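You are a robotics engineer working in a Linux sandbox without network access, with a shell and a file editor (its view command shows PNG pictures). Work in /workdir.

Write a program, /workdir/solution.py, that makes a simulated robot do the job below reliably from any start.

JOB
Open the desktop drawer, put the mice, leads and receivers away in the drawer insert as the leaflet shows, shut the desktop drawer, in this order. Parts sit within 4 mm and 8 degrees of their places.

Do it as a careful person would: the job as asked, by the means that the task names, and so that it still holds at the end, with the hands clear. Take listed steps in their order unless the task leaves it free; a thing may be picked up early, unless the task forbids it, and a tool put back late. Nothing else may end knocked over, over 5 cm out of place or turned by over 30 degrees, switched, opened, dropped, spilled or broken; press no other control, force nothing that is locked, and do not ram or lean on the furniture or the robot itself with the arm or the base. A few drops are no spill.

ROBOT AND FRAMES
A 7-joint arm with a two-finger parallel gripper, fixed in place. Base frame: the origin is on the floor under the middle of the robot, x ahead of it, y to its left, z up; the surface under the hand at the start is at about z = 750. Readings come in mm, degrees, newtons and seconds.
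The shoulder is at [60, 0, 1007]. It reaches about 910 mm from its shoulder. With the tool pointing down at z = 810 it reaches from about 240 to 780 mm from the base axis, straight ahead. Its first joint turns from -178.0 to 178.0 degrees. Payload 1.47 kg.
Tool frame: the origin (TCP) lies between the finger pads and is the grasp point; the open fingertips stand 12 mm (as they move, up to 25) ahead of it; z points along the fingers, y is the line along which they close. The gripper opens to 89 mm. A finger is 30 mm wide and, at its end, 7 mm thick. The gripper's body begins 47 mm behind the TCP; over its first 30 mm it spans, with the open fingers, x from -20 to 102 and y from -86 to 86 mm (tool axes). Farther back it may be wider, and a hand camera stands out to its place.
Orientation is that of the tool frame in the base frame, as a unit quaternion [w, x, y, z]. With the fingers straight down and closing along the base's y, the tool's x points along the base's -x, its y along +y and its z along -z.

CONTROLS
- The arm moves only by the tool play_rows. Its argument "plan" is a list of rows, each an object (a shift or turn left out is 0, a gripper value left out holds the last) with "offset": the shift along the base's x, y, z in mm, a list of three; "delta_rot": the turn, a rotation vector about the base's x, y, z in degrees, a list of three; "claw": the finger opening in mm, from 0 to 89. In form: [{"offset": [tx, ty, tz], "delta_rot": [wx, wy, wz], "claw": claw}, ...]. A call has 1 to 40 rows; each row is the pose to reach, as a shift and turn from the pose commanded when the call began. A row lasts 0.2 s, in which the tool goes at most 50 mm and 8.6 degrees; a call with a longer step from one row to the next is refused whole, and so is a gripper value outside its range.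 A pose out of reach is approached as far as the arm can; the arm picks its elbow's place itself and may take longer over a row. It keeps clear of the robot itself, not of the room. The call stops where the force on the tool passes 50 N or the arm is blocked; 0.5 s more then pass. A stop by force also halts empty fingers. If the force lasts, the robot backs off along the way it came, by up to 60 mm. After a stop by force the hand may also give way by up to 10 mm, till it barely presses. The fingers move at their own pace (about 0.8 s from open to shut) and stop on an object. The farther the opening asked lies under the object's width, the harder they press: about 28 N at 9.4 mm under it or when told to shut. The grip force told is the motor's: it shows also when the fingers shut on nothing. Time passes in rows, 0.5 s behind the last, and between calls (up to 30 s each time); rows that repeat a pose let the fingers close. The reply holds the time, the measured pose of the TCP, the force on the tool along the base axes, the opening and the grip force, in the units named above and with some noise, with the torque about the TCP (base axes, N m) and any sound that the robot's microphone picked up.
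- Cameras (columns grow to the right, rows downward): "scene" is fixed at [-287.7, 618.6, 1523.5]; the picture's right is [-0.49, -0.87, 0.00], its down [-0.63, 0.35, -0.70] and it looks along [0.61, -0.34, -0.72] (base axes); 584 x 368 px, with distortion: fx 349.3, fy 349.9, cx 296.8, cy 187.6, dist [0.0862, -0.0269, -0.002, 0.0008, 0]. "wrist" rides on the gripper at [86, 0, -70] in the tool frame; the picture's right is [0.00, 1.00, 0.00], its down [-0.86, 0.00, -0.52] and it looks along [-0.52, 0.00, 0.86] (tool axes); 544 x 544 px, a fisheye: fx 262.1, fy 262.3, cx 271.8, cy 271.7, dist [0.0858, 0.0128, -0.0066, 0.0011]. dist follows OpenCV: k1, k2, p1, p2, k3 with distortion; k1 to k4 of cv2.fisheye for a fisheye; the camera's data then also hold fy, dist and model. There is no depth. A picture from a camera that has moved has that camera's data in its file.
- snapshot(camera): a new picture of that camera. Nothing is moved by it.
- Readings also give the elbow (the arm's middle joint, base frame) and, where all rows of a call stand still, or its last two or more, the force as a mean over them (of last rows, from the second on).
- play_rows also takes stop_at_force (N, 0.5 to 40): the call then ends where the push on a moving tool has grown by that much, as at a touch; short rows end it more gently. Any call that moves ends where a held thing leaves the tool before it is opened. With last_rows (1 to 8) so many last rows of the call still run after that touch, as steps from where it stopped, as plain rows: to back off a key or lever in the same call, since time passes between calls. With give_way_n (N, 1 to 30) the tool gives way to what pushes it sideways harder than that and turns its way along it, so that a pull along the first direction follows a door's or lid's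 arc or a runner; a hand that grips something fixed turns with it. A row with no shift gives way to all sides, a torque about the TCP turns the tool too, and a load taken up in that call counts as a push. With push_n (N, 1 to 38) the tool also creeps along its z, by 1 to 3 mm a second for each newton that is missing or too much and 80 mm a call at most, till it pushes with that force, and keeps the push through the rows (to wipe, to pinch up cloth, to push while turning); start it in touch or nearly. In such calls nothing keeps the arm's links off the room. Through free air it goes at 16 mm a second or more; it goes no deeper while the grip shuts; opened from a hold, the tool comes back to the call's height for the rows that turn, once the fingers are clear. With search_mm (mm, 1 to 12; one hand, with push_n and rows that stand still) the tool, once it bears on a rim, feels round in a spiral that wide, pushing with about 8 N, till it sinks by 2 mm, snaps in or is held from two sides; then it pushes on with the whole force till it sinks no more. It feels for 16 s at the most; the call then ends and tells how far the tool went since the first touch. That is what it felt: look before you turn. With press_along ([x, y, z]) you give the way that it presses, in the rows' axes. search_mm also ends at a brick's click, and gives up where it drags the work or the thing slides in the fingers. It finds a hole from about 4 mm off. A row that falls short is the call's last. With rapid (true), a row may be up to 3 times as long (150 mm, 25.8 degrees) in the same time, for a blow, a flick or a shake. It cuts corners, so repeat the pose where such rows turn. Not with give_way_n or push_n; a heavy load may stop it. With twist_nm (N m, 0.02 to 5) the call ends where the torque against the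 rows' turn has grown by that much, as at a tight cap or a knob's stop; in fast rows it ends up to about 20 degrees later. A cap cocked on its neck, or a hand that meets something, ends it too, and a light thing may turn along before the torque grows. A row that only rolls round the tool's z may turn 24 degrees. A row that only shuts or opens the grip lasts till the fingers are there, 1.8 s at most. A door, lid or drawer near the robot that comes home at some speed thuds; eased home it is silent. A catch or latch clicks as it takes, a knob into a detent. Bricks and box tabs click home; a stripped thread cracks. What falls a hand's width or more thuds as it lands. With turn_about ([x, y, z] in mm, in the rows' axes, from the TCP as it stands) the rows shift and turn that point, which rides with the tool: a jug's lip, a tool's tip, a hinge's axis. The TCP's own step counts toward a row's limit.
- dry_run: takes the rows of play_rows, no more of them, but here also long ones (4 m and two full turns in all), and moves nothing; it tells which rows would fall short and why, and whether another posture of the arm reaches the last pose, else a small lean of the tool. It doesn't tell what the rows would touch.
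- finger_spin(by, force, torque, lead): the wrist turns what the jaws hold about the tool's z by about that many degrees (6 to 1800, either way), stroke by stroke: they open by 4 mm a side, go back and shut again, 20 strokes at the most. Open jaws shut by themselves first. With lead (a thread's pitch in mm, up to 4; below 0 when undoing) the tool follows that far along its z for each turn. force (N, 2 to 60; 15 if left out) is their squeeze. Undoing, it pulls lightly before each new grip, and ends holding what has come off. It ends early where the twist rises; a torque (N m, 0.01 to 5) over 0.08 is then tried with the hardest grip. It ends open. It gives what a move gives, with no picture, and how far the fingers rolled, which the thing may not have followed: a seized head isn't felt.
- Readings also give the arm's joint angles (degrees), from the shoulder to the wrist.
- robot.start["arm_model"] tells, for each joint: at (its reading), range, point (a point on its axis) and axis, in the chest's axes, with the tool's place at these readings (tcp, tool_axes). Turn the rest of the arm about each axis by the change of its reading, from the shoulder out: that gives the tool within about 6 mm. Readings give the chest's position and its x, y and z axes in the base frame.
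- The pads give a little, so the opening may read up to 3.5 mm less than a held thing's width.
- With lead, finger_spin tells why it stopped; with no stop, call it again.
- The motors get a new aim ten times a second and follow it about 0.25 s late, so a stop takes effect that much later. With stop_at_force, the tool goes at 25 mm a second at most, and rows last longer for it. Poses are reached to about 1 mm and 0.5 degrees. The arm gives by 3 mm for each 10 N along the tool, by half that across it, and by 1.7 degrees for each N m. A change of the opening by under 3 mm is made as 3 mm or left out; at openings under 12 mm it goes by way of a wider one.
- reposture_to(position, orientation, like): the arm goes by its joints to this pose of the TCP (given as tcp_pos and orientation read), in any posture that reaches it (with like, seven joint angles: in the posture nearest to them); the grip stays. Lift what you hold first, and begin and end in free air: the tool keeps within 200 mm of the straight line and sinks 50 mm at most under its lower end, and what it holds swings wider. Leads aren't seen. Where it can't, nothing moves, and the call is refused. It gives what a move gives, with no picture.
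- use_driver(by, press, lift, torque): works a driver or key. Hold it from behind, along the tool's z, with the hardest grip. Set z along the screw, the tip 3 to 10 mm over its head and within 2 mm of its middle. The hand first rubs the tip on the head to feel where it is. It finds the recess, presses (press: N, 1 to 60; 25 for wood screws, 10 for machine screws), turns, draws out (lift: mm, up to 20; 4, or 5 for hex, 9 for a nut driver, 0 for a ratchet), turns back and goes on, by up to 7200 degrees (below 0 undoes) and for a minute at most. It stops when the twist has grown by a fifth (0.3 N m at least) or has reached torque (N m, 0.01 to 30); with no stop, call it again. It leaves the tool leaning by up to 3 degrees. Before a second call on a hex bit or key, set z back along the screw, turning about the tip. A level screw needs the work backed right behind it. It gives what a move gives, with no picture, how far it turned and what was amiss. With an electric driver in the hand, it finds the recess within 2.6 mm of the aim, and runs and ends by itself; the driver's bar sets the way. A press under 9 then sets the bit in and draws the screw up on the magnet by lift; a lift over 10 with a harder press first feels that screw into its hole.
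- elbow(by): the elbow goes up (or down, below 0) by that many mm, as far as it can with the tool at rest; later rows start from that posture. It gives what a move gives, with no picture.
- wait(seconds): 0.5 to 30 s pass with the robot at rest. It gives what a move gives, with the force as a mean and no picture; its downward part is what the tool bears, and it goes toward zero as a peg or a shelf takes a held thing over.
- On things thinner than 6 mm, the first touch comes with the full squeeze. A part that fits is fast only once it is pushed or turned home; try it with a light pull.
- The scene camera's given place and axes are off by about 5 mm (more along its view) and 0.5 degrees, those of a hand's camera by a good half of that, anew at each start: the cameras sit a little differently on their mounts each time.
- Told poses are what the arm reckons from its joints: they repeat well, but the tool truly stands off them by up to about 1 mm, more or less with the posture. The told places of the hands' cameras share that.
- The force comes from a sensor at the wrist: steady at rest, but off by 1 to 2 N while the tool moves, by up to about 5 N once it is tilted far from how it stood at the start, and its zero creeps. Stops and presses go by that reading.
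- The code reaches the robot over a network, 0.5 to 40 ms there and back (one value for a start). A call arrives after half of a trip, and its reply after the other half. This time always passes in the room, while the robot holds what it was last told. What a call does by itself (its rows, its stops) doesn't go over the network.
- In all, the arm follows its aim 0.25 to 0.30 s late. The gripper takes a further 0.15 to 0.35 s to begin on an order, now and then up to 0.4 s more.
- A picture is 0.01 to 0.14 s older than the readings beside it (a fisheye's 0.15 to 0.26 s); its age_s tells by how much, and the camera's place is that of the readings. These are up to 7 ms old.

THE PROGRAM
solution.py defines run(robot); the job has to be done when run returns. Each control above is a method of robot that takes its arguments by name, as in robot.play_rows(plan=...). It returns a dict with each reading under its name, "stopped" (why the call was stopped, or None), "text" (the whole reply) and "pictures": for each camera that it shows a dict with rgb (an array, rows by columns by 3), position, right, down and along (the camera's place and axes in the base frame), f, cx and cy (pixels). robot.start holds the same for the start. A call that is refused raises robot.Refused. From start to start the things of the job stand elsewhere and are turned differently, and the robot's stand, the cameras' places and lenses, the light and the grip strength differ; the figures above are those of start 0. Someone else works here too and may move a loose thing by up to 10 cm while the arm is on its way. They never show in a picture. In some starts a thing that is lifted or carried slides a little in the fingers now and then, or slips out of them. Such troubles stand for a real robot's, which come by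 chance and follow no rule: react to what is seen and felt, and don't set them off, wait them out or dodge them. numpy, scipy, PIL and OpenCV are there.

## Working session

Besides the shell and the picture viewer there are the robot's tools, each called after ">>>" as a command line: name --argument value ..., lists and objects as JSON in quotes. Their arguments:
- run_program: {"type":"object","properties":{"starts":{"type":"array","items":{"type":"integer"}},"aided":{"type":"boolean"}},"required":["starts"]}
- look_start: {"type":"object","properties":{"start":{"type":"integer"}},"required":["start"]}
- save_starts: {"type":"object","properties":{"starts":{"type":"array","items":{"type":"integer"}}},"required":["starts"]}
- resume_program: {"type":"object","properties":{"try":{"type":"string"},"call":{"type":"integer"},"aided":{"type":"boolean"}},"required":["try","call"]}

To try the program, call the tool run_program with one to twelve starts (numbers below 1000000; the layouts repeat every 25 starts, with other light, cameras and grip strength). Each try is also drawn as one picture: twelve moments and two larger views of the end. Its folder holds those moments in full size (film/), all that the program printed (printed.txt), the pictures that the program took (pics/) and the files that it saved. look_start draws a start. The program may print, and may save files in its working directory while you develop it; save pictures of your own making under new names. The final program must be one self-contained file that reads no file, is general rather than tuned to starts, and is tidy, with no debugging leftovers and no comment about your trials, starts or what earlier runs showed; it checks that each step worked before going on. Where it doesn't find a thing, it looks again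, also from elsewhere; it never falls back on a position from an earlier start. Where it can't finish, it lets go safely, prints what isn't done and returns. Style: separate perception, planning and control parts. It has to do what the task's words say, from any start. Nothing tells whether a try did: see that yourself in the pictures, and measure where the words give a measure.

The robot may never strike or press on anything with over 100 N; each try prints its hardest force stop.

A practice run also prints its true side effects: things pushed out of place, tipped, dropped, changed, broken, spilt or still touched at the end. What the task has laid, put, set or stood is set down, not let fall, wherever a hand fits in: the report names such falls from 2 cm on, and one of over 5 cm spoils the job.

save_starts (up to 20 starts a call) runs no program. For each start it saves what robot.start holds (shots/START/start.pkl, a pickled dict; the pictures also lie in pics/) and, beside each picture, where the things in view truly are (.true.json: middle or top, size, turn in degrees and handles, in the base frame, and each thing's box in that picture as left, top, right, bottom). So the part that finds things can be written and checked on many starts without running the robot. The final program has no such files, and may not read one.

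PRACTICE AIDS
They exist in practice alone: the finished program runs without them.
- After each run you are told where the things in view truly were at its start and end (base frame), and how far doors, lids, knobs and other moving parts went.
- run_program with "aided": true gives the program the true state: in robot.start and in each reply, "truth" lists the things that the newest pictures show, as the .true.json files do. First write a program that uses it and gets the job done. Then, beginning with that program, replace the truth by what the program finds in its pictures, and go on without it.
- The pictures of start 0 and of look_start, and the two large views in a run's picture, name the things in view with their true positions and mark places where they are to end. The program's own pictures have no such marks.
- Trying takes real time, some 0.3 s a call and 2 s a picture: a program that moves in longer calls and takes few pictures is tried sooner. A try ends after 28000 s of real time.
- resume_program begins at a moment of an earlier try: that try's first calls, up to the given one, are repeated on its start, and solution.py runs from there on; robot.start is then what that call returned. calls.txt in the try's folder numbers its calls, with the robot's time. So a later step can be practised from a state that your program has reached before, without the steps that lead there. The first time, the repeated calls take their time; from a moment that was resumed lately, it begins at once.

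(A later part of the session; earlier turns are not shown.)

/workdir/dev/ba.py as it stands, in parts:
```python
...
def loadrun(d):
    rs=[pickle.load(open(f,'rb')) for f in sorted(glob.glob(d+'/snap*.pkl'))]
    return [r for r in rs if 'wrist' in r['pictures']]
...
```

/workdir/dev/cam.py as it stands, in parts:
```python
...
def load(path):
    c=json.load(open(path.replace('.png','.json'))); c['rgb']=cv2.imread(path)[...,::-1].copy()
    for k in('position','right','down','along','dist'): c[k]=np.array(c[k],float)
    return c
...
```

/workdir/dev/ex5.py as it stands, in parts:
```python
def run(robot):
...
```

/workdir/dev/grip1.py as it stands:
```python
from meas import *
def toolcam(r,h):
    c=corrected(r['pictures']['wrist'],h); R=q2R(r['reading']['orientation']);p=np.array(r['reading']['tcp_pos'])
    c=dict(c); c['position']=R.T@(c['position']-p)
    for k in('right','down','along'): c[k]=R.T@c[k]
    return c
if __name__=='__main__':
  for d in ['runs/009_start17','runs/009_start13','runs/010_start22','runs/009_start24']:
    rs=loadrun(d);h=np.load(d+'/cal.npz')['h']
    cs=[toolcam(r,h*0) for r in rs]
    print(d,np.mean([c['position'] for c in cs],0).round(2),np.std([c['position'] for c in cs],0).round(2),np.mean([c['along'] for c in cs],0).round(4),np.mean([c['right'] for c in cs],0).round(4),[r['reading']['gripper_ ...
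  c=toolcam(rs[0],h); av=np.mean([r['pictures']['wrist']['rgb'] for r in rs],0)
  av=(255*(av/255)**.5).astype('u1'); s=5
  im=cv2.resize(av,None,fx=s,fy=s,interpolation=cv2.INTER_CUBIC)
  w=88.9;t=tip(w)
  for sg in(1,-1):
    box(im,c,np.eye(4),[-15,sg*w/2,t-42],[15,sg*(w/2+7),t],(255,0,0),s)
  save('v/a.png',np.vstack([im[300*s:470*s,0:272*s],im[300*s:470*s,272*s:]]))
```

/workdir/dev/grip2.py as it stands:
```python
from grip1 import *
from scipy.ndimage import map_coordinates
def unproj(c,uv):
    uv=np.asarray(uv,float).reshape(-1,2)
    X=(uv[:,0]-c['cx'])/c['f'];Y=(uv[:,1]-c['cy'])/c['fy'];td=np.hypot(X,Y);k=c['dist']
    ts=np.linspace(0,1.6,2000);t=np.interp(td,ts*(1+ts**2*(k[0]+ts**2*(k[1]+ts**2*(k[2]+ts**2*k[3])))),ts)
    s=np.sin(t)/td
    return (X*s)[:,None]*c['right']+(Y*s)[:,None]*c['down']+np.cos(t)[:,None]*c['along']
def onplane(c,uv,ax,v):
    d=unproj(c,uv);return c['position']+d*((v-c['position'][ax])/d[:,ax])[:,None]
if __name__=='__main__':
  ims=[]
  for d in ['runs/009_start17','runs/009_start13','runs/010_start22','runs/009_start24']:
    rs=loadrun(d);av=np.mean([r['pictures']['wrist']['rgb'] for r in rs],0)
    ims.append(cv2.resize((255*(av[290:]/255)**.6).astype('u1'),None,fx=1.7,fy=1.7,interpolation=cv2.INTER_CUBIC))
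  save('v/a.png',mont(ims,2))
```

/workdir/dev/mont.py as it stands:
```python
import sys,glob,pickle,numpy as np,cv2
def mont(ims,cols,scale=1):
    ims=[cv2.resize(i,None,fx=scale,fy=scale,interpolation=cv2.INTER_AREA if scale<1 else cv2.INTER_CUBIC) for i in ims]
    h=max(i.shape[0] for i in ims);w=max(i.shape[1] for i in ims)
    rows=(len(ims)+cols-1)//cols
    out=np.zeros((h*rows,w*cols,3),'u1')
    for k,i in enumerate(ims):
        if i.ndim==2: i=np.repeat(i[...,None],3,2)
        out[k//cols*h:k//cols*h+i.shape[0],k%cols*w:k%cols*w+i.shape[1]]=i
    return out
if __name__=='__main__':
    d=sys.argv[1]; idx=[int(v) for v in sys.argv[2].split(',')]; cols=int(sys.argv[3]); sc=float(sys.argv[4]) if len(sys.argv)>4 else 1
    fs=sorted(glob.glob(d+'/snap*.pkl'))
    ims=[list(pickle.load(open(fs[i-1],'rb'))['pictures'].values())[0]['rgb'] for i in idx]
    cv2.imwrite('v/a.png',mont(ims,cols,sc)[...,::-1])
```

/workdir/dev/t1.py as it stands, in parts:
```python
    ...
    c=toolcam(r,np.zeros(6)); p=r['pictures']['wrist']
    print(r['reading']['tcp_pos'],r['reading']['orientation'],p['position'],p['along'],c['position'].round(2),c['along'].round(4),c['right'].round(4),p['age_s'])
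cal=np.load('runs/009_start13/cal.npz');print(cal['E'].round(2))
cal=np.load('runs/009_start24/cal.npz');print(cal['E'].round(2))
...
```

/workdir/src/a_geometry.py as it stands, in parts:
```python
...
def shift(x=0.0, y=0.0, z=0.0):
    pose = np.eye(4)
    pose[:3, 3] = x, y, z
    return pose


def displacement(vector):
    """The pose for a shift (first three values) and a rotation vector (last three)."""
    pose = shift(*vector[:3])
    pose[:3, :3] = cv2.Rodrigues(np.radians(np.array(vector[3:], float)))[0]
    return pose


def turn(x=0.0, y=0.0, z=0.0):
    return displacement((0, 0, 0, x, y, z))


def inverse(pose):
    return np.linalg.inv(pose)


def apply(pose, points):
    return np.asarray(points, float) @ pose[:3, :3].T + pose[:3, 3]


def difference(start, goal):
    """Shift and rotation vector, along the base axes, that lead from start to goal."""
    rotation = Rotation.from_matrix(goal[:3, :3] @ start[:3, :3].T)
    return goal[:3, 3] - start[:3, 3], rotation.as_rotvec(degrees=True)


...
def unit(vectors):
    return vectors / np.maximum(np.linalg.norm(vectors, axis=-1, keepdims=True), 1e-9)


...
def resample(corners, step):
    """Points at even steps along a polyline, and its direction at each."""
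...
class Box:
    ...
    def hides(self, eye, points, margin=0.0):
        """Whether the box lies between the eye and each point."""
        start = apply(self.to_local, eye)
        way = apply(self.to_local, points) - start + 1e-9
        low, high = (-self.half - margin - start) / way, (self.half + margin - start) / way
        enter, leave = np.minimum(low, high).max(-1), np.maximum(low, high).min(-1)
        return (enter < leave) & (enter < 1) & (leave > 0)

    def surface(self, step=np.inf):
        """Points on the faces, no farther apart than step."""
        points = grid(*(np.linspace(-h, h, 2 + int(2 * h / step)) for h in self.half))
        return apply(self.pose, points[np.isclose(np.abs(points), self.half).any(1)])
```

View /workdir/v/a.png

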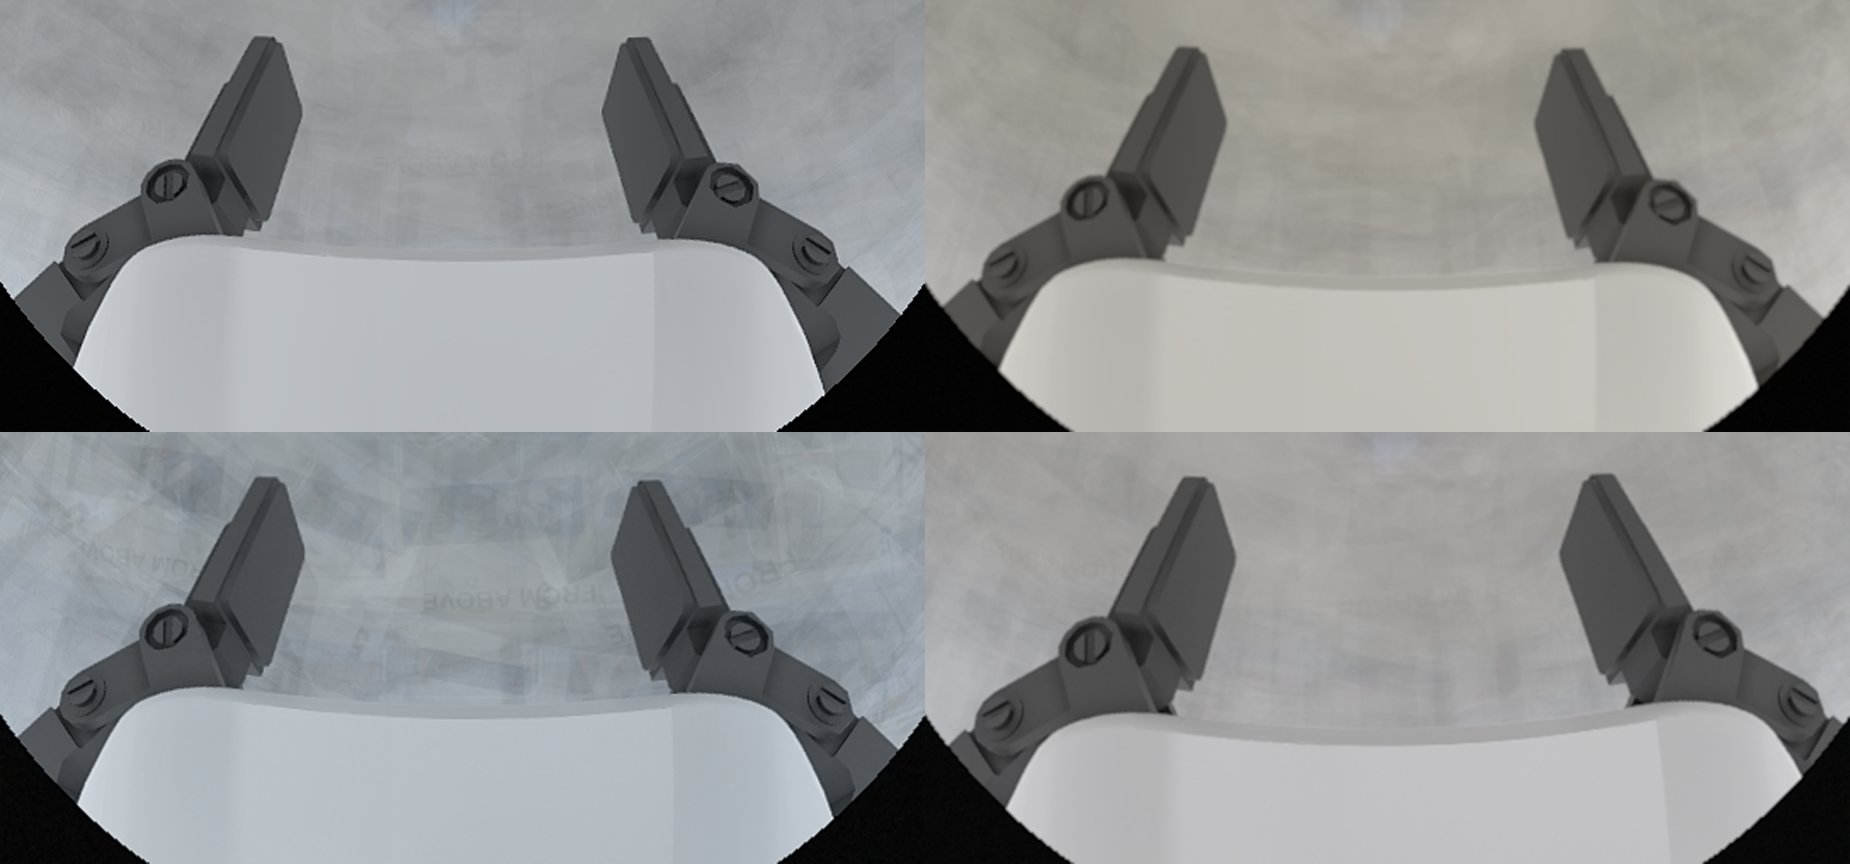

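```bash
cd /workdir && cat > src/c1_vision.py <<'EOF'


# ======================================================================================
# Perception: pictures, and fitting a shape's edges to them
# ======================================================================================


def told_camera_pose(picture):
    axes = np.stack([picture["right"], picture["down"], picture["along"]], axis=1)
    pose = shift(*picture["position"])
    pose[:3, :3] = Rotation.from_matrix(axes).as_matrix()
    return pose


class View:
    """A picture, the pose of its camera, and the boxes that block its sight."""

    def __init__(self, picture, pose, blinds=()):
        self.picture = picture
        self.rgb = np.asarray(picture["rgb"], np.float32)
        self.pose = pose
        self.eye = pose[:3, 3]
        self.to_camera = inverse(pose)
        self.blinds = list(blinds)
        self.fisheye = picture.get("model") == "fisheye"
        self.centre = np.array([picture["cx"], picture["cy"]])
        self.focal = np.array([picture["f"], picture.get("fy", picture["f"])])

    def project(self, points):
        x, y, z = np.moveaxis(apply(self.to_camera, points), -1, 0)
        k = self.picture.get("dist", (0,) * 5)
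        if self.fisheye:
            radius = np.hypot(x, y) + 1e-9
            angle = np.arctan2(radius, z)
            scale = angle * np.polyval([k[3], k[2], k[1], k[0], 1], angle ** 2) / radius
            plane = x * scale, y * scale
        else:
            x, y = (np.clip(c / np.maximum(z, 1), -1.5, 1.5) for c in (x, y))
            r2 = x * x + y * y
            scale = np.polyval([k[4], k[1], k[0], 1], r2)
            plane = (x * scale + 2 * k[2] * x * y + k[3] * (r2 + 2 * x * x),
                     y * scale + 2 * k[3] * x * y + k[2] * (r2 + 2 * y * y))
        return np.stack(plane, -1) * self.focal + self.centre

    def colours(self, pixels):
        """The picture's colour at each of a set of pixel positions."""
        flat = np.asarray(pixels, np.float32).reshape(-1, 2)
        rows = np.resize(flat, (len(flat) // 1024 + 1, 1024, 2))
        values = cv2.remap(self.rgb, rows, None, cv2.INTER_CUBIC, borderMode=cv2.BORDER_REPLICATE)
        return values.reshape(-1, 3)[:len(flat)].reshape(*np.shape(pixels)[:-1], 3)

    def sees(self, points, blinds=()):
        pixels = self.project(points)
        height, width = self.rgb.shape[:2]
        seen = ((pixels > 3) & (pixels < (width - 4, height - 4))).all(-1)
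        if self.fisheye:
            seen &= np.linalg.norm(pixels - self.centre, axis=-1) < 0.57 * width
        for box in (*self.blinds, *blinds):
            seen &= ~box.hides(self.eye, points)
        return seen


@dataclass
class Fit:
    pose: np.ndarray
    support: float  # share of the visible edge points that lie on an edge of the picture
    seen: float     # share of the shape's edge points that are visible


def edge_candidates(view, pixels, normals, contrast, reach):
    """Offsets along each normal at which the picture has an edge, and each edge's weight."""
    steps = np.arange(-reach - 1, reach + 1.1, 0.5)
    line = pixels[:, None] + normals[:, None] * steps[:, None]
    aside = normals[:, None, ::-1] * (1, -1)
    profile = sum(view.colours(line + k * aside) for k in (-1, 0, 1)) / 3
    slope = profile[:, 2:] - profile[:, :-2]
    signed = (slope * contrast[:, None]).sum(-1)
    either_way = ~contrast.any(-1, keepdims=True)
    strength = np.where(either_way, np.abs(slope.mean(-1)), signed)
    before, middle, after = strength[:, :-2], strength[:, 1:-1], strength[:, 2:]
    peak = (middle > before) & (middle >= after) & (middle > 0)
    fine = 0.25 * (before - after) / np.minimum(before - 2 * middle + after, -1e-6)
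    relative = middle / (profile[:, 2:-2].mean(-1) + 30)
    return steps[2:-2] + fine * peak, peak * np.minimum(relative / 0.06, 2.5) ** 2


def observe(edges, pose, view, reach, blinds):
    """For each visible edge point: how it moves in the picture with the pose, and its candidates."""
    seen = view.sees(apply(pose, edges.points), blinds)
    points, contrast = edges.points[seen], edges.contrast[seen]
    pixels = view.project(apply(pose, points))
    tangents = unit(view.project(apply(pose, points + 0.1 * edges.tangents[seen])) - pixels)
    normals = tangents[:, ::-1] * (-1, 1)
    moved = [view.project(apply(pose @ displacement(step), points)) for step in np.eye(6) * 0.01]
    rates = np.stack([((m - pixels) * normals).sum(1) / 0.01 for m in moved], 1)
    return rates, *edge_candidates(view, pixels, normals, contrast, reach), seen


def fit_shape(shape, pose, views, freedom, reach=12, blinds=()):
    """Move a shape so that its edges lie on those in the views.

    freedom holds the expected errors of the pose along and about the shape's own axes (0 holds
    one fixed); reach is how far, in pixels, an edge may lie from where the pose puts it.
    """
    freedom = np.array(freedom, float)
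    change, support, seen = np.zeros(6), np.zeros(1), np.zeros(1)
    for span in (reach, max(reach // 2, 3), 3):
        now = pose @ displacement(change * freedom)
        parts = [observe(shape.edges(apply(inverse(now), view.eye)), now, view, span, blinds)
                 for view in views]
        rates, offsets, weights, seen = (np.concatenate(part) for part in zip(*parts))
        if len(rates) < 8:
            return Fit(pose, 0.0, 0.0)
        rates, step = rates * freedom, np.zeros(6)
        for spread in np.geomspace(span * 0.6, 0.7, 8):
            likely = weights * np.exp(-0.5 * ((offsets - (rates @ step)[:, None]) / spread) ** 2)
            total = likely.sum(1)
            target = (likely * offsets).sum(1) / (total + 1e-9)
            support = total / (total + 0.5)
            weighted = rates.T * support / spread ** 2
            step = np.linalg.solve(weighted @ rates + np.eye(6), weighted @ target - change)
        change += step
    return Fit(pose @ displacement(change * freedom), float(support.mean()), float(seen.mean()))
EOF
cat > src/b0_shapes.py <<'EOF'


# ======================================================================================
# Models: shapes, the hand, the cabinet and the things
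# ======================================================================================

# An edge's contrast weighs the change of red, green and blue from its left to its right side.
DARK_LEFT = (1 / 3, 1 / 3, 1 / 3)
LIGHT_LEFT = (-1 / 3, -1 / 3, -1 / 3)
BLUE_LEFT = (1, 0, -1)
BLUE_RIGHT = (-1, 0, 1)
EITHER_WAY = (0, 0, 0)


@dataclass
class Edges:
    points: np.ndarray
    tangents: np.ndarray
    contrast: np.ndarray

    @staticmethod
    def line(corners, contrast, step):
        points, tangents = resample(corners, step)
        return Edges(points, tangents, np.tile(np.array(contrast, float), (len(points), 1)))

    @staticmethod
    def joined(parts):
        return Edges(*(np.concatenate([getattr(part, name) for part in parts])
                       for name in ("points", "tangents", "contrast")))


class Shape:
    """What shows of a thing in a picture: fixed lines, and the outlines of its convex bodies."""

    def __init__(self, lines=(), bodies=(), step=4.0):
        self.lines = [Edges.line(corners, contrast, step) for corners, contrast in lines]
        self.bodies = list(bodies)
        self.step = step

    def edges(self, eye):
        outlines = [Edges.line(self.outline(points, eye), contrast, self.step)
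                    for points, contrast in self.bodies]
        return Edges.joined(self.lines + outlines)

    @staticmethod
    def outline(points, eye):
        """The closed outline of a convex body as seen from the eye, with the body on its left."""
        along = unit(points.mean(0) - eye)
        right = unit(np.cross(along, np.eye(3)[np.abs(along).argmin()]))
        rays = (points - eye) @ np.stack([right, np.cross(along, right), along], 1)
        hull = cv2.convexHull((1000 * rays[:, :2] / rays[:, 2:]).astype(np.float32),
                              clockwise=True, returnPoints=False).ravel()
        return points[np.r_[hull, hull[0]]]
EOF
cat > dev/lib.py <<'EOF'
import glob,pickle,sys,os,time,json
_order=sorted(f for f in glob.glob('/workdir/src/*.py'))
for _f in _order: exec(compile(open(_f).read(),_f,'exec'),globals())
np.set_printoptions(suppress=True,linewidth=200,precision=2)
from mont import mont
def save(p,im): cv2.imwrite(p,np.ascontiguousarray(np.clip(im,0,255).astype('u1')[...,::-1]) if im.ndim==3 else im)
def snaps(d): return [pickle.load(open(f,'rb')) for f in sorted(glob.glob(d+'/snap*.pkl'))]
def rpose(r):
    T=shift(*r['tcp_pos']);q=r['orientation'];T[:3,:3]=Rotation.from_quat([*q[1:],q[0]]).as_matrix();return T
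def vec(T): return np.r_[T[:3,3],Rotation.from_matrix(T[:3,:3]).as_rotvec(degrees=True)]
def dots(im,uv,s,col=(255,0,0),r=0,o=(0,0)):
    for x,y in (uv-o+.5)*s-.5:
        if 0<=x<im.shape[1]-1 and 0<=y<im.shape[0]-1: cv2.circle(im,(int(round(x)),int(round(y))),r,col,-1)
def big(view,s,gamma=1): return cv2.resize((255*(np.clip(view.rgb,0,255)/255)**gamma).astype('u1'),None,fx=s,fy=s,interpolation=cv2.INTER_CUBIC)
def crop(view,shape,pose,size=300,pad=12,gamma=.7,extra=None):
    P=apply(pose,shape.edges(apply(inverse(pose),view.eye)).points);uv=view.project(P)
    c=(uv.min(0)+uv.max(0))/2;h=np.ptp(uv,axis=0).max()/2+pad;s=size/2/h
    g=(np.stack(np.meshgrid(np.arange(size),np.arange(size)),-1)+.5)/s-.5+c-h
    im=(255*(np.clip(view.colours(g),0,255)/255)**gamma).astype('u1').copy()
    dots(im,uv[view.sees(P)],s,r=1,o=c-h)
    if extra is not None: dots(im,view.project(extra),s,(0,255,0),1,c-h)
    return im
EOF
cat > dev/grip3.py <<'EOF'
from lib import *
import grip2,ba
from scipy.optimize import least_squares
ds=['runs/010_start22','runs/009_start17','runs/009_start13','runs/009_start24']
st=[pickle.load(open(f'shots/{i}/start.pkl','rb')) for i in range(25)]
M=np.array([vec(inverse(rpose(s))@told_camera_pose(s['pictures']['wrist'])) for s in st]);print('mount',M.mean(0),M.std(0))
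MO=displacement(M.mean(0))
pics=[];H=[]
for d in ds:
    rs=ba.loadrun(d);p=dict(rs[0]['pictures']['wrist']);p['rgb']=np.mean([r['pictures']['wrist']['rgb'] for r in rs],0);pics.append(p);H.append(np.load(d+'/cal.npz')['h'])
pics+=[s['pictures']['wrist'] for s in st]
T=MO@displacement(H[0]);c=dict(pics[0],position=T[:3,3],right=T[:3,0],down=T[:3,1],along=T[:3,2])
px=lambda L:[(x/1.7,290+(y-432)/1.7) for x,y in L]
# left side in picture = -y ; walk with dark on the left
L=[(grip2.onplane(c,px([(302,545),(284,493)]),1,-44.45),DARK_LEFT),(grip2.onplane(c,px([(275,652),(302,560)]),1,-44.45),DARK_LEFT),
   (grip2.onplane(c,px([(273,477),(260,477)]),0,15),DARK_LEFT),(grip2.onplane(c,px([(252,483),(234,518)]),0,15),DARK_LEFT),
   (grip2.onplane(c,px([(135,647),(88,675)]),0,9),DARK_LEFT),
   (np.vstack([grip2.onplane(c,px([(228,688),(195,687),(165,690),(140,700),(122,717)]),2,-50),grip2.onplane(c,px([(105,745),(85,790)]),1,-46)]),LIGHT_LEFT)]
for l,_ in L: print(l.round(1).tolist())
def shape(L):
    return Shape([(apply(inverse(MO),l),k) for l,k in L]+[(apply(inverse(MO),(l*[1,-1,1])[::-1]),k) for l,k in L],step=1.5)
for it in range(4):
    S=shape(L);hs=[];sup=[]
    for p in pics:
        f=fit_shape(S,np.eye(4),[View(p,np.eye(4))],[3,3,3,.3,.3,.3],reach=24);hs.append(vec(inverse(f.pose)));sup.append(f.support)
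    hs=np.array(hs);print('sup',np.round(sup,2));print('diff',(hs[:4]-H).round(2),'mean',hs[4:].mean(0),'sd',hs[4:].std(0))
    # joint refinement
    obs=[];E=S.edges(None)
    for p,h in zip(pics,hs):
        v=View(p,displacement(h));uv=v.project(E.points);t=unit(v.project(E.points+.1*E.tangents)-uv);n=t[:,::-1]*(-1,1)
        o,w=edge_candidates(v,uv,n,E.contrast,4);k=(w*np.exp(-o**2/8)).argmax(1);r=np.arange(len(k));ok=(w[r,k]>3)&v.sees(E.points)
        obs.append((uv+n*o[r,k][:,None],n,ok))
    cnt=[len(e.points) for e in S.lines];sizes=[len(l) for l,_ in L];X0=np.vstack([l for l,_ in L])
    if it==0: Xp=X0.copy()
    # fixed interpolation weights
    Wm=[]
    for j,(l,_) in enumerate(L+L):
        j0=j%len(L);ll=l if j<len(L) else l[::-1];run=np.r_[0,np.cumsum(np.linalg.norm(np.diff(ll,axis=0),axis=1))];m=(np.arange(cnt[j])+.5)*run[-1]/cnt[j]
        w=np.stack([np.interp(m,run,e) for e in np.eye(len(l))],1);w=w if j<len(L) else w[:,::-1]
        W=np.zeros((cnt[j],len(X0)));W[:,sum(sizes[:j0]):sum(sizes[:j0+1])]=w;Wm.append(W)
    Wm=np.vstack(Wm);mir=np.ones((len(Wm),3));mir[sum(cnt[:len(L)]):,1]=-1
    sig=np.full(X0.shape,3.);sig[:4,1]=.15;sig[4:8,0]=.5;sig[:8]=np.minimum(sig[:8],1)
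    def res(v):
        X=v[:X0.size].reshape(-1,3);h=v[X0.size:].reshape(-1,6);P=apply(inverse(MO),(Wm@X)*mir);out=[]
        for i,(p,hh,(q,n,ok)) in enumerate(zip(views,h,obs)):
            p.to_camera=inverse(displacement(hh));r=((p.project(P)-q)*n).sum(1)[ok]/(.25 if i<4 else .5);out.append(np.sign(r)*np.sqrt(2*(np.sqrt(1+r*r)-1)))
        return np.r_[np.concatenate(out),((X-Xp)/sig).ravel(),((h[:4]-H)/[.2,.2,.2,.03,.03,.03]).ravel(),(h[4:]/[3,3,3,.3,.3,.3]).ravel()]
    views=[View(p,np.eye(4)) for p in pics]
    s=least_squares(res,np.r_[X0.ravel(),hs.ravel()],max_nfev=6,x_scale='jac');X=s.x[:X0.size].reshape(-1,3);print('rms',np.sqrt(np.mean(s.fun**2)))
    L=[(X[sum(sizes[:j]):sum(sizes[:j+1])],L[j][1]) for j in range(len(L))]
for l,_ in L: print(l.round(2).tolist())
pickle.dump(L,open('v/gripL.pkl','wb'))
EOF
time python3 dev/grip3.py
```

```text
mount [ 86.09   0.04 -69.76 -24.39 -24.39  87.59] [0.52 0.5  0.18 0.06 0.08 0.06]
[[-11.0, -44.5, 10.4], [10.2, -44.4, 9.5]]
[[-16.2, -44.4, -21.0], [-14.4, -44.4, 7.6]]
[[15.0, -46.6, 10.1], [15.0, -50.1, 9.9]]
[[15.0, -51.4, 7.5], [15.0, -51.1, -4.8]]
[[9.0, -63.2, -37.2], [9.0, -70.6, -45.4]]
[[30.8, -28.6, -50.0], [28.9, -34.5, -50.0], [25.1, -41.3, -50.0], [17.4, -50.3, -50.0], [3.8, -62.7, -50.0], [26.5, -46.0, -60.3], [26.6, -46.0, -66.8]]
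sup [0.83 0.81 0.83 0.75 0.79 0.78 0.7  0.81 0.8  0.79 0.82 0.8  0.78 0.8  0.68 0.8  0.81 0.81 0.76 0.76 0.82 0.82 0.77 0.83 0.8  0.82 0.83 0.78 0.77]
diff [[-0.85  0.47  0.59 -0.03  0.18 -0.22]
 [-1.22  0.88 -1.37 -0.04  0.42 -0.61]
 [-0.87  0.56 -0.32  0.09  0.29 -0.48]
 [-0.62  1.22 -0.01  0.28  0.33  0.28]] mean [-0.09  0.86  0.63 -0.08  0.15 -0.1 ] sd [1.11 1.83 3.72 0.2  0.27 0.4 ]
rms 0.5788331520797103
sup [0.92 0.92 0.92 0.92 0.92 0.88 0.91 0.9  0.92 0.92 0.91 0.92 0.91 0.91 0.9  0.9  0.91 0.88 0.88 0.88 0.92 0.92 0.89 0.92 0.92 0.92 0.92 0.92 0.92]
diff [[-0.42 -0.16  0.84 -0.09  0.07 -0.02]
 [ 0.41  0.31 -1.45 -0.05 -0.01  0.14]
 [ 0.03 -0.05 -0.07  0.08  0.04 -0.07]
 [-0.72  0.01  0.62  0.    0.19 -0.14]] mean [ 0.07  0.23  0.9  -0.1   0.1  -0.05] sd [1.66 1.78 3.84 0.19 0.14 0.21]
rms 0.5025046413162537
sup [0.92 0.92 0.92 0.92 0.92 0.88 0.92 0.9  0.92 0.92 0.9  0.92 0.92 0.91 0.9  0.9  0.9  0.88 0.87 0.88 0.92 0.92 0.89 0.92 0.92 0.92 0.9  0.92 0.92]
diff [[-0.46 -0.1   0.84 -0.04  0.08 -0.03]
 [ 0.37  0.31 -1.45 -0.04  0.    0.14]
 [-0.01  0.01 -0.08  0.14  0.05 -0.07]
 [-0.64  0.03  0.61  0.02  0.15 -0.13]] mean [ 0.06  0.28  0.88 -0.05  0.1  -0.05] sd [1.6  1.72 3.84 0.18 0.13 0.2 ]
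rms 0.5282885934599812
sup [0.92 0.91 0.91 0.92 0.92 0.87 0.92 0.89 0.91 0.91 0.9  0.92 0.91 0.9  0.9  0.89 0.9  0.87 0.87 0.88 0.92 0.91 0.89 0.92 0.92 0.92 0.9  0.91 0.92]
diff [[-0.48 -0.1   0.82 -0.04  0.08 -0.03]
 [ 0.3   0.34 -1.47 -0.02  0.03  0.12]
 [-0.01  0.   -0.1   0.13  0.05 -0.07]
 [-0.62 -0.    0.57 -0.    0.14 -0.13]] mean [ 0.07  0.27  0.87 -0.06  0.1  -0.05] sd [1.58 1.72 3.83 0.17 0.14 0.2 ]
rms 0.557396166449105
[[-11.07, -44.39, 11.17], [10.15, -44.34, 11.15]]
[[-15.07, -44.47, -20.98], [-14.93, -44.42, 7.58]]
[[15.22, -46.53, 10.44], [15.26, -50.09, 10.39]]
[[15.24, -51.46, 7.44], [15.13, -51.54, -4.87]]
[[7.25, -65.35, -34.56], [7.09, -73.24, -42.25]]
[[24.42, -28.03, -46.37], [22.79, -37.79, -46.87], [23.01, -42.9, -48.85], [22.87, -46.37, -51.06], [22.28, -48.54, -53.38], [22.82, -49.03, -57.02], [21.88, -50.59, -67.14]]
real	0m20.574s
user	0m23.967s
sys	0m0.831s
```

```bash
cd /workdir && cat > dev/t2.py <<'EOF'
from lib import *
MO=displacement([86.1,0,-69.75,-24.39,-24.39,87.59])
for d in ['runs/010_start22','runs/009_start17','runs/009_start13','runs/009_start24']:
    rs=[r for r in snaps(d) if 'wrist' in r['pictures']]
    D=[np.r_[np.concatenate(difference(rpose(r['reading'])@MO,told_camera_pose(r['pictures']['wrist'])))] for r in rs]
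    D=np.array(D);print(d,D.mean(0),D.std(0));
    if '13' in d:
        for r,x in list(zip(rs,D))[:24]: print(r['reading']['tcp_pos'],x)
for i in (22,17,13,24):
    s=pickle.load(open(f'shots/{i}/start.pkl','rb'));print(i,np.concatenate(difference(rpose(s)@MO,told_camera_pose(s['pictures']['wrist']))),s['tcp_pos'],s['arm_model']['tcp'],s['chest position'])
EOF
python3 dev/t2.py; grep -n "jump\|go " runs/009_start24/printed.txt | sed -n 20,30p | cut -c1-120
```

```text
runs/010_start22 [ 0.35  0.68 -0.06 -0.02 -0.08 -0.03] [0.23 0.18 0.21 0.03 0.05 0.05]
runs/009_start17 [ 0.39 -0.53 -0.01 -0.05  0.04 -0.01] [0.22 0.15 0.2  0.04 0.05 0.05]
runs/009_start13 [-0.63 -0.46 -0.09 -0.01  0.13  0.14] [0.21 0.18 0.17 0.05 0.04 0.04]
[492.2, -80.4, 1050.0] [-0.36 -0.27  0.01  0.05  0.16  0.1 ]
[522.6, 69.9, 1000.5] [-0.54 -0.3  -0.11 -0.    0.17  0.08]
[523.0, -229.9, 1000.2] [-0.73 -0.79  0.02  0.02  0.14  0.16]
[553.0, -79.5, 980.0] [-0.71 -0.4   0.11 -0.08  0.16  0.1 ]
[522.8, -79.6, 999.8] [-0.52 -0.88  0.01  0.01  0.05  0.09]
[553.0, 70.0, 999.8] [-0.58 -0.4   0.11 -0.01  0.14  0.11]
[543.5, 20.0, 999.9] [-0.95 -0.45 -0.32  0.03  0.09  0.16]
[522.9, 20.1, 999.9] [-0.88 -0.59 -0.08  0.03  0.09  0.17]
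[523.4, -178.3, 1000.2] [-0.84 -0.2  -0.33 -0.08  0.12  0.07]
[542.9, -179.5, 1000.4] [-0.61 -0.43  0.05 -0.11  0.1   0.15]
[553.2, -229.9, 999.7] [-0.36 -0.2  -0.09 -0.06  0.17  0.07]
[523.0, -79.9, 1000.1] [-0.75 -0.25 -0.24 -0.04  0.09  0.17]
[523.6, -409.3, 1000.8] [-0.49 -0.44 -0.19  0.07  0.14  0.13]
[523.1, 249.1, 1000.0] [-0.35 -0.74  0.21  0.    0.08  0.16]
[473.2, 248.9, 1049.9] [-0.26 -0.37 -0.09 -0.06  0.15  0.18]
[473.4, -409.5, 1050.4] [-0.56 -0.48 -0.09 -0.02  0.14  0.07]
[528.6, 3.7, 841.0] [-0.37 -0.3  -0.39 -0.03  0.1   0.21]
[491.2, 17.8, 846.2] [-0.85 -0.68 -0.02 -0.04  0.17  0.1 ]
[484.1, -17.5, 836.2] [-1.02 -0.59 -0.32 -0.07  0.09  0.18]
[536.3, 23.1, 846.2] [-0.75 -0.56 -0.13 -0.05  0.14  0.18]
[550.3, -41.2, 836.0] [-0.74 -0.51 -0.06 -0.03  0.11  0.13]
[548.1, -3.1, 845.6] [-0.39 -0.2  -0.15  0.02  0.15  0.19]
[573.9, 24.8, 834.9] [-0.31 -0.41 -0.27 -0.04  0.15  0.16]
[518.4, -24.1, 845.8] [-0.64 -0.26 -0.1  -0.04  0.09  0.2 ]
runs/009_start24 [ 0.41  0.44 -0.02  0.09 -0.05  0.07] [0.18 0.2  0.18 0.05 0.05 0.05]
22 [ 0.16  0.77 -0.32 -0.05 -0.14 -0.05] [450.3, 106.0, 1021.8] [450.3, 105.7, 14.7] [-0.1, -0.1, 1007.1]
17 [ 0.2  -0.6   0.25 -0.03  0.03  0.04] [391.8, 5.5, 1073.9] [391.8, 5.5, 67.0] [-0.1, -0.0, 1007.2]
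13 [-0.9  -0.13 -0.25 -0.01  0.08  0.1 ] [367.4, 11.5, 1128.1] [367.3, 11.4, 121.0] [0.1, -0.1, 1007.0]
24 [ 0.3   0.3  -0.05  0.05 -0.03  0.13] [180.7, 332.8, 1072.4] [180.7, 332.6, 65.3] [0.1, -0.1, 1007.1]
39:jump [ 369.  327. 1000.] -> [368.4, 327.1, 1000.0] None F [0.0, 0.1, 0.1] w 88.9 j [46.4, -5.1, 0.3, 117.2, -0.1, 67.
42:jump [176. 553. 926.] -> [176.8, 552.2, 925.8] None F [0.1, -0.1, 0.2] w 88.9 j [76.2, 19.9, 2.1, 98.0, -1.0, 62.0, 3
44:jump [176. 553. 926.] -> [176.1, 553.2, 926.1] None F [-0.1, 0.3, 0.3] w 88.9 j [77.2, 20.1, 1.0, 97.6, -0.1, 62.2, -
45:go [176. 553. 841.] -> [176.4, 552.6, 841.3] None F [0.1, 0.0, 0.1] w 88.9 j [76.2, 26.0, 2.1, 103.7, -0.9, 50.3, -12
46:go [176. 553. 926.] -> [176.2, 553.1, 926.4] None F [0.3, -0.1, 0.4] w 88.9 j [75.0, 20.1, 3.6, 97.7, -1.1, 62.2, -12
48:jump [161.  515.9 926. ] -> [160.7, 516.0, 926.1] None F [0.2, 0.1, 0.1] w 88.9 j [73.1, 6.4, 6.7, 119.3, -4.1, 44.5,
49:go [161.  515.9 846. ] -> [160.5, 515.7, 846.3] None F [0.1, -0.2, 0.5] w 88.9 j [72.5, 14.0, 7.1, 124.0, -7.0, 32.3,
50:go [161.  515.9 926. ] -> [161.4, 516.1, 926.4] None F [0.2, -0.2, 0.1] w 88.9 j [70.8, 6.4, 9.0, 119.2, -4.4, 44.6, 
52:jump [195.5 507.  926. ] -> [195.6, 506.4, 925.5] None F [-0.2, -0.1, 0.5] w 88.9 j [62.5, 4.0, 8.9, 124.6, 20.7, 38.
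53:go [195.5 507.  836. ] -> [195.4, 506.6, 835.8] None F [-0.1, 0.0, 0.1] w 88.9 j [62.0, 13.9, 10.9, 128.6, 25.7, 24.6
54:go [195.5 507.  926. ] -> [195.8, 506.8, 926.6] None F [-0.1, 0.4, 0.3] w 88.9 j [61.8, 3.9, 9.5, 124.5, 20.6, 38.3, 
```

```bash
cd /workdir && cat > dev/close.py <<'EOF'
from lib import *
MO=displacement([86.1,0,-69.75,-24.39,-24.39,87.59])
def gshape():
    L=pickle.load(open('/workdir/v/gripL.pkl','rb'))
    return Shape([(apply(inverse(MO),l),k) for l,k in L]+[(apply(inverse(MO),(l*[1,-1,1])[::-1]),k) for l,k in L],step=1.5)
def views(d):
    rs=[r for r in snaps(d) if 'wrist' in r['pictures']]
    p=dict(rs[0]['pictures']['wrist']);p['rgb']=np.mean([r['pictures']['wrist']['rgb'] for r in rs[:3]],0)
    h=inverse(fit_shape(gshape(),np.eye(4),[View(p,np.eye(4))],[2,2,4,.25,.25,.25],reach=24).pose)
    return rs,[View(r['pictures']['wrist'],told_camera_pose(r['pictures']['wrist'])@h) for r in rs]
def tpose(t): return shift(*t['centre'][:2],t['foot_top_z'][0])@turn(z=t['yaw'])
def nearest(rs,idx,name):
    c=np.mean([rs[i]['reading']['tcp_pos'] for i in idx],0)
    return min([t for i in idx for t in rs[i]['truth'] if name in t['name']],key=lambda t:np.linalg.norm((t['centre']-c)[:2]))
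def zoom(v,P,half,size=300,gamma=.6):
    c=v.project(np.array(P));h=half*270/np.linalg.norm(P-v.eye);s=size/2/h
    g=(np.stack(np.meshgrid(np.arange(size),np.arange(size)),-1)+.5)/s-.5+c-h
    return (255*(np.clip(v.colours(g),0,255)/255)**gamma).astype('u1')
if __name__=='__main__':
    rs,vs=views('runs/009_start17');ims=[]
    for name,i0,half in (('white t',16,58),('lead',24,48),('stand',32,52)):
        t=nearest(rs,range(i0,i0+8),name)
        ims+=[zoom(vs[i0+k],t['centre'],half,380,.8 if i0==16 else .5) for k in (0,2,3,4,6)]
    save('v/a.png',mont(ims,5))
EOF
python3 dev/close.py
```

```text
(no output)
```

View /workdir/v/a.png

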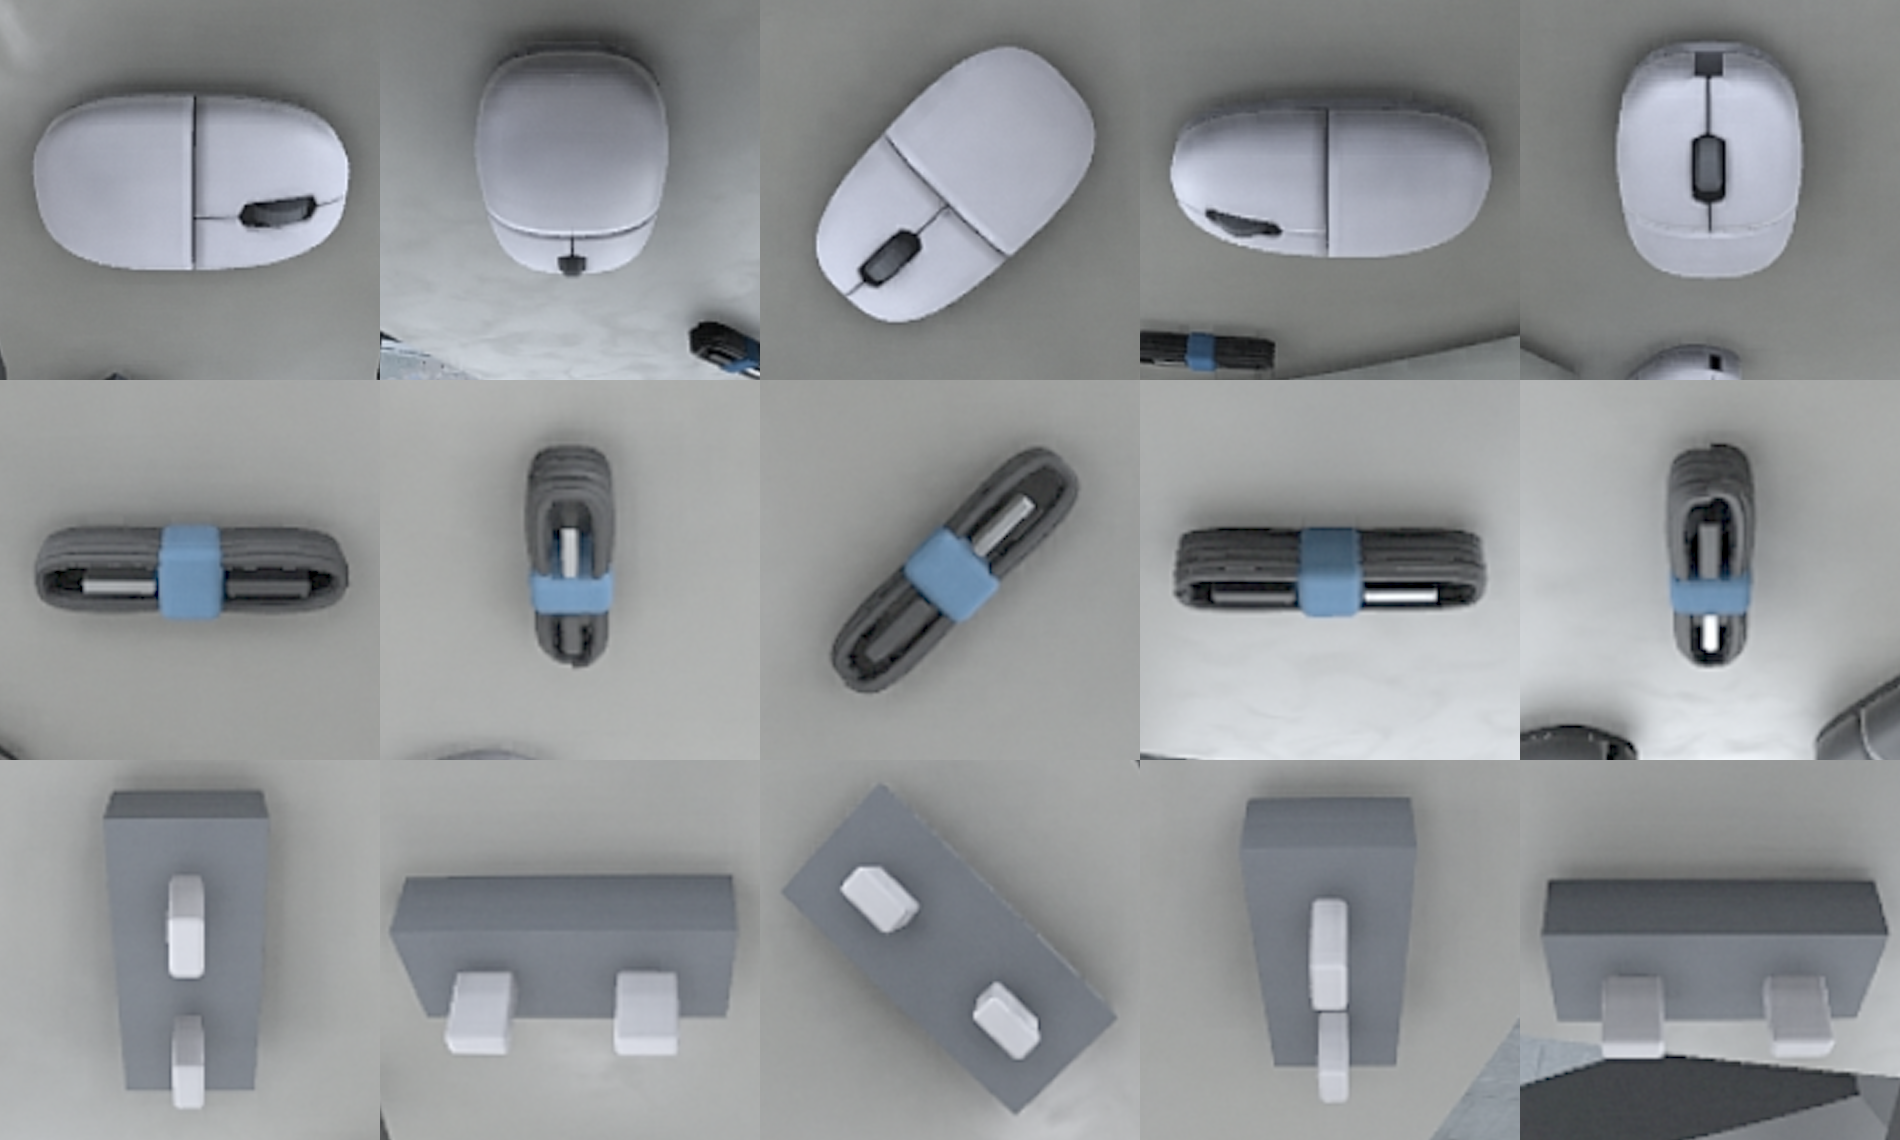

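```bash
cd /workdir && cat > dev/shapefit.py <<'EOF'
from close import *
from scipy.optimize import least_squares
def rings(table,power,taper=0,count=40):
    a=np.linspace(0,2*np.pi,count,endpoint=False)
    c,s=(np.sign(f(a))*np.abs(f(a))**(2/power) for f in (np.cos,np.sin))
    return np.vstack([np.stack([w*c*(1-taper*s),(f+r)/2+(f-r)/2*s,np.full(count,z)],1) for z,w,r,f in table])
def sd(view,P,q):
    uv=view.project(P);h=cv2.convexHull(uv.astype('f4'),returnPoints=False).ravel();a=uv[h];b=np.roll(a,-1,0);n=unit((b-a)[:,::-1]*(1,-1))
    n*=np.sign(((a-uv.mean(0))*n).sum(1))[:,None]
    return ((q[:,None]-a)*n).sum(-1).max(1)
def learn(name,i0,make,p0,sig,contrast,its=4):
    sets=[]
    for d in ('runs/009_start17','runs/009_start13','runs/009_start24'):
        rs,vs=views(d);t=nearest(rs,range(i0,i0+8),name);T=tpose(t)
        vv=[v for v in vs[i0:i0+8] if np.linalg.norm(v.eye-T[:3,3])<260]+[v for v in vs[:16] if v.sees(T[None,:3,3])[0] and v.project(T[:3,3])[1]<290]
        sets.append((T,vv))
    p=np.array(p0,float);D=np.zeros((3,4))
    PT=lambda T,d:T@displacement([d[0],d[1],d[2],0,0,d[3]])
    for it in range(its):
        obs=[];S=Shape(bodies=[(make(p),contrast)],step=3)
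        for k,(T,vv) in enumerate(sets):
            for v in vv:
                T1=PT(T,D[k]);E=S.edges(apply(inverse(T1),v.eye));uv=v.project(apply(T1,E.points));t=unit(v.project(apply(T1,E.points+.1*E.tangents))-uv);n=t[:,::-1]*(-1,1)
                R=8 if it<2 else 4
                o,w=edge_candidates(v,uv,n,E.contrast,R);j=(w*np.exp(-2*o**2/R**2)).argmax(1);r=np.arange(len(j));ok=w[r,j]>1
                obs.append((k,v,(uv+n*o[r,j][:,None])[ok]))
        def res(x):
            P=make(x[12:]);D=x[:12].reshape(3,4);r=np.concatenate([sd(v,apply(PT(sets[k][0],D[k]),P),q) for k,v,q in obs])/.6
            return np.r_[np.sign(r)*np.sqrt(np.log1p(r*r)),(D/[.2,.2,.2,.3]).ravel(),(x[12:]-p0)/sig]
        s=least_squares(res,np.r_[D.ravel(),p],diff_step=None,max_nfev=12,x_scale='jac');D=s.x[:12].reshape(3,4);p=s.x[12:]
        print(it,np.sqrt(np.mean(s.fun**2)).round(2),p,D.ravel())
    return p,sets,Shape(bodies=[(make(p),contrast)],step=3),[PT(T,d) for (T,_),d in zip(sets,D)]
def report(S,sets):
    for T,vv in sets:
        e=np.array([np.r_[vec(inverse(T)@(f:=fit_shape(S,T@displacement([2,-3,0,0,0,4]),[v],[4,4,0,0,0,8],14)).pose)[[0,1,5]],f.support] for v in vv]);print('mean',e.mean(0),'sd',e.std(0),'minsup',e[:,3].min().round(2),'free',vec(inverse(T)@fit_shape(S,T,vv[:8],[4,4,4,4,4,8],6).pose))
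if __name__=='__main__':
    Z=[7,12,18,24,28,31]
    mk=lambda p:rings([(z,*p[3*i:3*i+3]) for i,z in enumerate(Z)],p[18],p[19])
    p,sets,S,Ts=learn('white t',16,mk,[28,-50,50,27.5,-49,48,25,-45,41,20,-38,28,14,-29,16,5,-18,0,2.8,.05],[2]*18+[.5,.1],LIGHT_LEFT);report(S,sets)
    ims=[crop(sets[0][1][k],S,Ts[0],380) for k in (0,2,3,4,6)]
    Z=[1,4,13,16]
    mk=lambda p:rings([(z,*p[3*i:3*i+3]) for i,z in enumerate(Z)],p[12])
    p,sets,S,Ts=learn('lead',24,mk,[11,-39,39,12.5,-41,41,12.5,-41,41,11,-39,39,3],[2]*12+[1],DARK_LEFT);report(S,sets)
    ims+=[crop(sets[0][1][k],S,Ts[0],380) for k in (0,2,3,4,6)]
    mk=lambda p:Box((-p[0],p[0]),(-p[1],p[1]),(0,p[2])).surface()
    p,sets,S,Ts=learn('stand',32,mk,[45,20,20],[2]*3,DARK_LEFT,2);report(S,sets)
    save('v/a.png',mont(ims,5))
EOF
time python3 dev/shapefit.py
```

```text
0 0.71 [ 28.26 -50.86  49.84  27.92 -50.83  50.07  28.05 -49.91  48.78  25.57 -44.19  40.07  21.12 -31.21  17.3    5.   -18.    -0.     2.97   0.04] [-0.39  0.55 -0.03 -0.08 -0.08 -1.18 -0.61  0.28  0.69  0.71 -0.15  0.43]
1 0.65 [ 28.25 -50.88  49.82  27.91 -50.82  50.05  28.07 -49.92  48.8   25.59 -44.37  40.57  21.26 -30.35  17.82   5.   -18.    -0.     2.97   0.04] [-0.4   0.55 -0.07 -0.07 -0.07 -1.18 -0.66  0.35  0.69  0.73 -0.17  0.43]
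2 0.61 [ 28.26 -50.88  49.82  27.97 -50.81  50.03  28.07 -49.91  48.78  25.56 -44.34  40.53  21.21 -30.34  17.86   5.   -18.     0.     2.97   0.04] [-0.4   0.55 -0.04 -0.07 -0.08 -1.18 -0.61  0.33  0.69  0.72 -0.14  0.42]
3 0.61 [ 28.27 -50.88  49.82  27.9  -50.82  50.05  28.07 -49.91  48.78  25.56 -44.34  40.54  21.2  -30.33  17.86   5.   -18.    -0.     2.96   0.04] [-0.4   0.54 -0.04 -0.07 -0.08 -1.18 -0.61  0.33  0.69  0.73 -0.14  0.42]
mean [-0.48  0.74 -0.07  0.91] sd [0.3  0.51 0.21 0.01] minsup 0.87 free [-0.28  0.55  0.02 -0.04  0.03 -0.13]
mean [ 0.07 -1.27  0.45  0.87] sd [0.38 0.6  0.44 0.05] minsup 0.73 free [-0.09 -1.06 -0.65 -0.23  0.3   0.26]
mean [0.73 0.56 0.53 0.89] sd [0.24 0.52 0.15 0.04] minsup 0.82 free [ 0.68  0.84 -0.08 -0.01  0.31  0.41]
0 0.74 [  9.74 -39.51  39.54  10.49 -39.92  39.62  10.2  -40.21  39.95   6.9  -38.3   38.97   4.76] [ 0.01  0.02  0.02 -0.07 -0.81 -0.84 -0.63  0.15 -0.37  0.82 -0.15 -0.24]
1 0.75 [  9.74 -39.45  39.5   10.45 -39.86  39.57  10.2  -40.21  39.92   6.89 -38.22  38.99   4.79] [ 0.01  0.03  0.02 -0.07 -0.82 -0.83 -0.61  0.16 -0.38  0.81 -0.15 -0.22]
2 0.71 [  9.76 -39.45  39.52  10.48 -39.87  39.57  10.2  -40.22  39.92   6.88 -38.26  38.95   4.78] [ 0.01  0.02  0.03 -0.07 -0.82 -0.83 -0.61  0.16 -0.38  0.81 -0.14 -0.23]
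3 0.71 [  9.76 -39.44  39.51  10.48 -39.85  39.59  10.2  -40.22  39.92   6.88 -38.23  38.96   4.78] [ 0.01  0.02  0.03 -0.07 -0.82 -0.83 -0.59  0.16 -0.37  0.81 -0.13 -0.23]
mean [ 0.09 -0.07 -0.    0.85] sd [0.41 0.37 0.17 0.05] minsup 0.77 free [-0.1   0.09  0.02 -0.01  0.27 -0.05]
mean [-0.76 -0.93  0.24  0.8 ] sd [0.58 0.35 0.13 0.03] minsup 0.75 free [-0.95 -0.98 -0.83 -0.21 -0.08  0.24]
mean [-0.44  1.   -0.29  0.82] sd [0.42 0.46 0.15 0.04] minsup 0.75 free [-0.04  0.79 -0.08 -0.08 -1.91 -0.24]
0 0.75 [44.73 19.96 19.98] [ 0.24 -0.65  0.05  0.42  1.12 -1.01 -0.39 -0.24  0.01  0.35  0.03  0.15]
1 0.76 [44.73 19.94 20.  ] [ 0.25 -0.65  0.04  0.4   1.11 -0.99 -0.41 -0.24  0.01  0.35  0.02  0.15]
mean [ 0.51 -0.5   0.42  0.8 ] sd [0.62 0.39 0.09 0.11] minsup 0.51 free [ 0.15 -0.59  0.1   0.01  0.1   0.44]
mean [ 1.33 -0.77 -0.01  0.7 ] sd [0.42 0.51 0.74 0.13] minsup 0.37 free [ 1.03 -0.99 -0.52 -0.39 -0.   -0.3 ]
mean [0.32 0.55 0.17 0.76] sd [0.69 0.26 0.09 0.1 ] minsup 0.48 free [-0.13  0.47  0.05  0.37  0.05  0.11]
real	0m39.900s
user	0m46.843s
sys	0m1.283s
```

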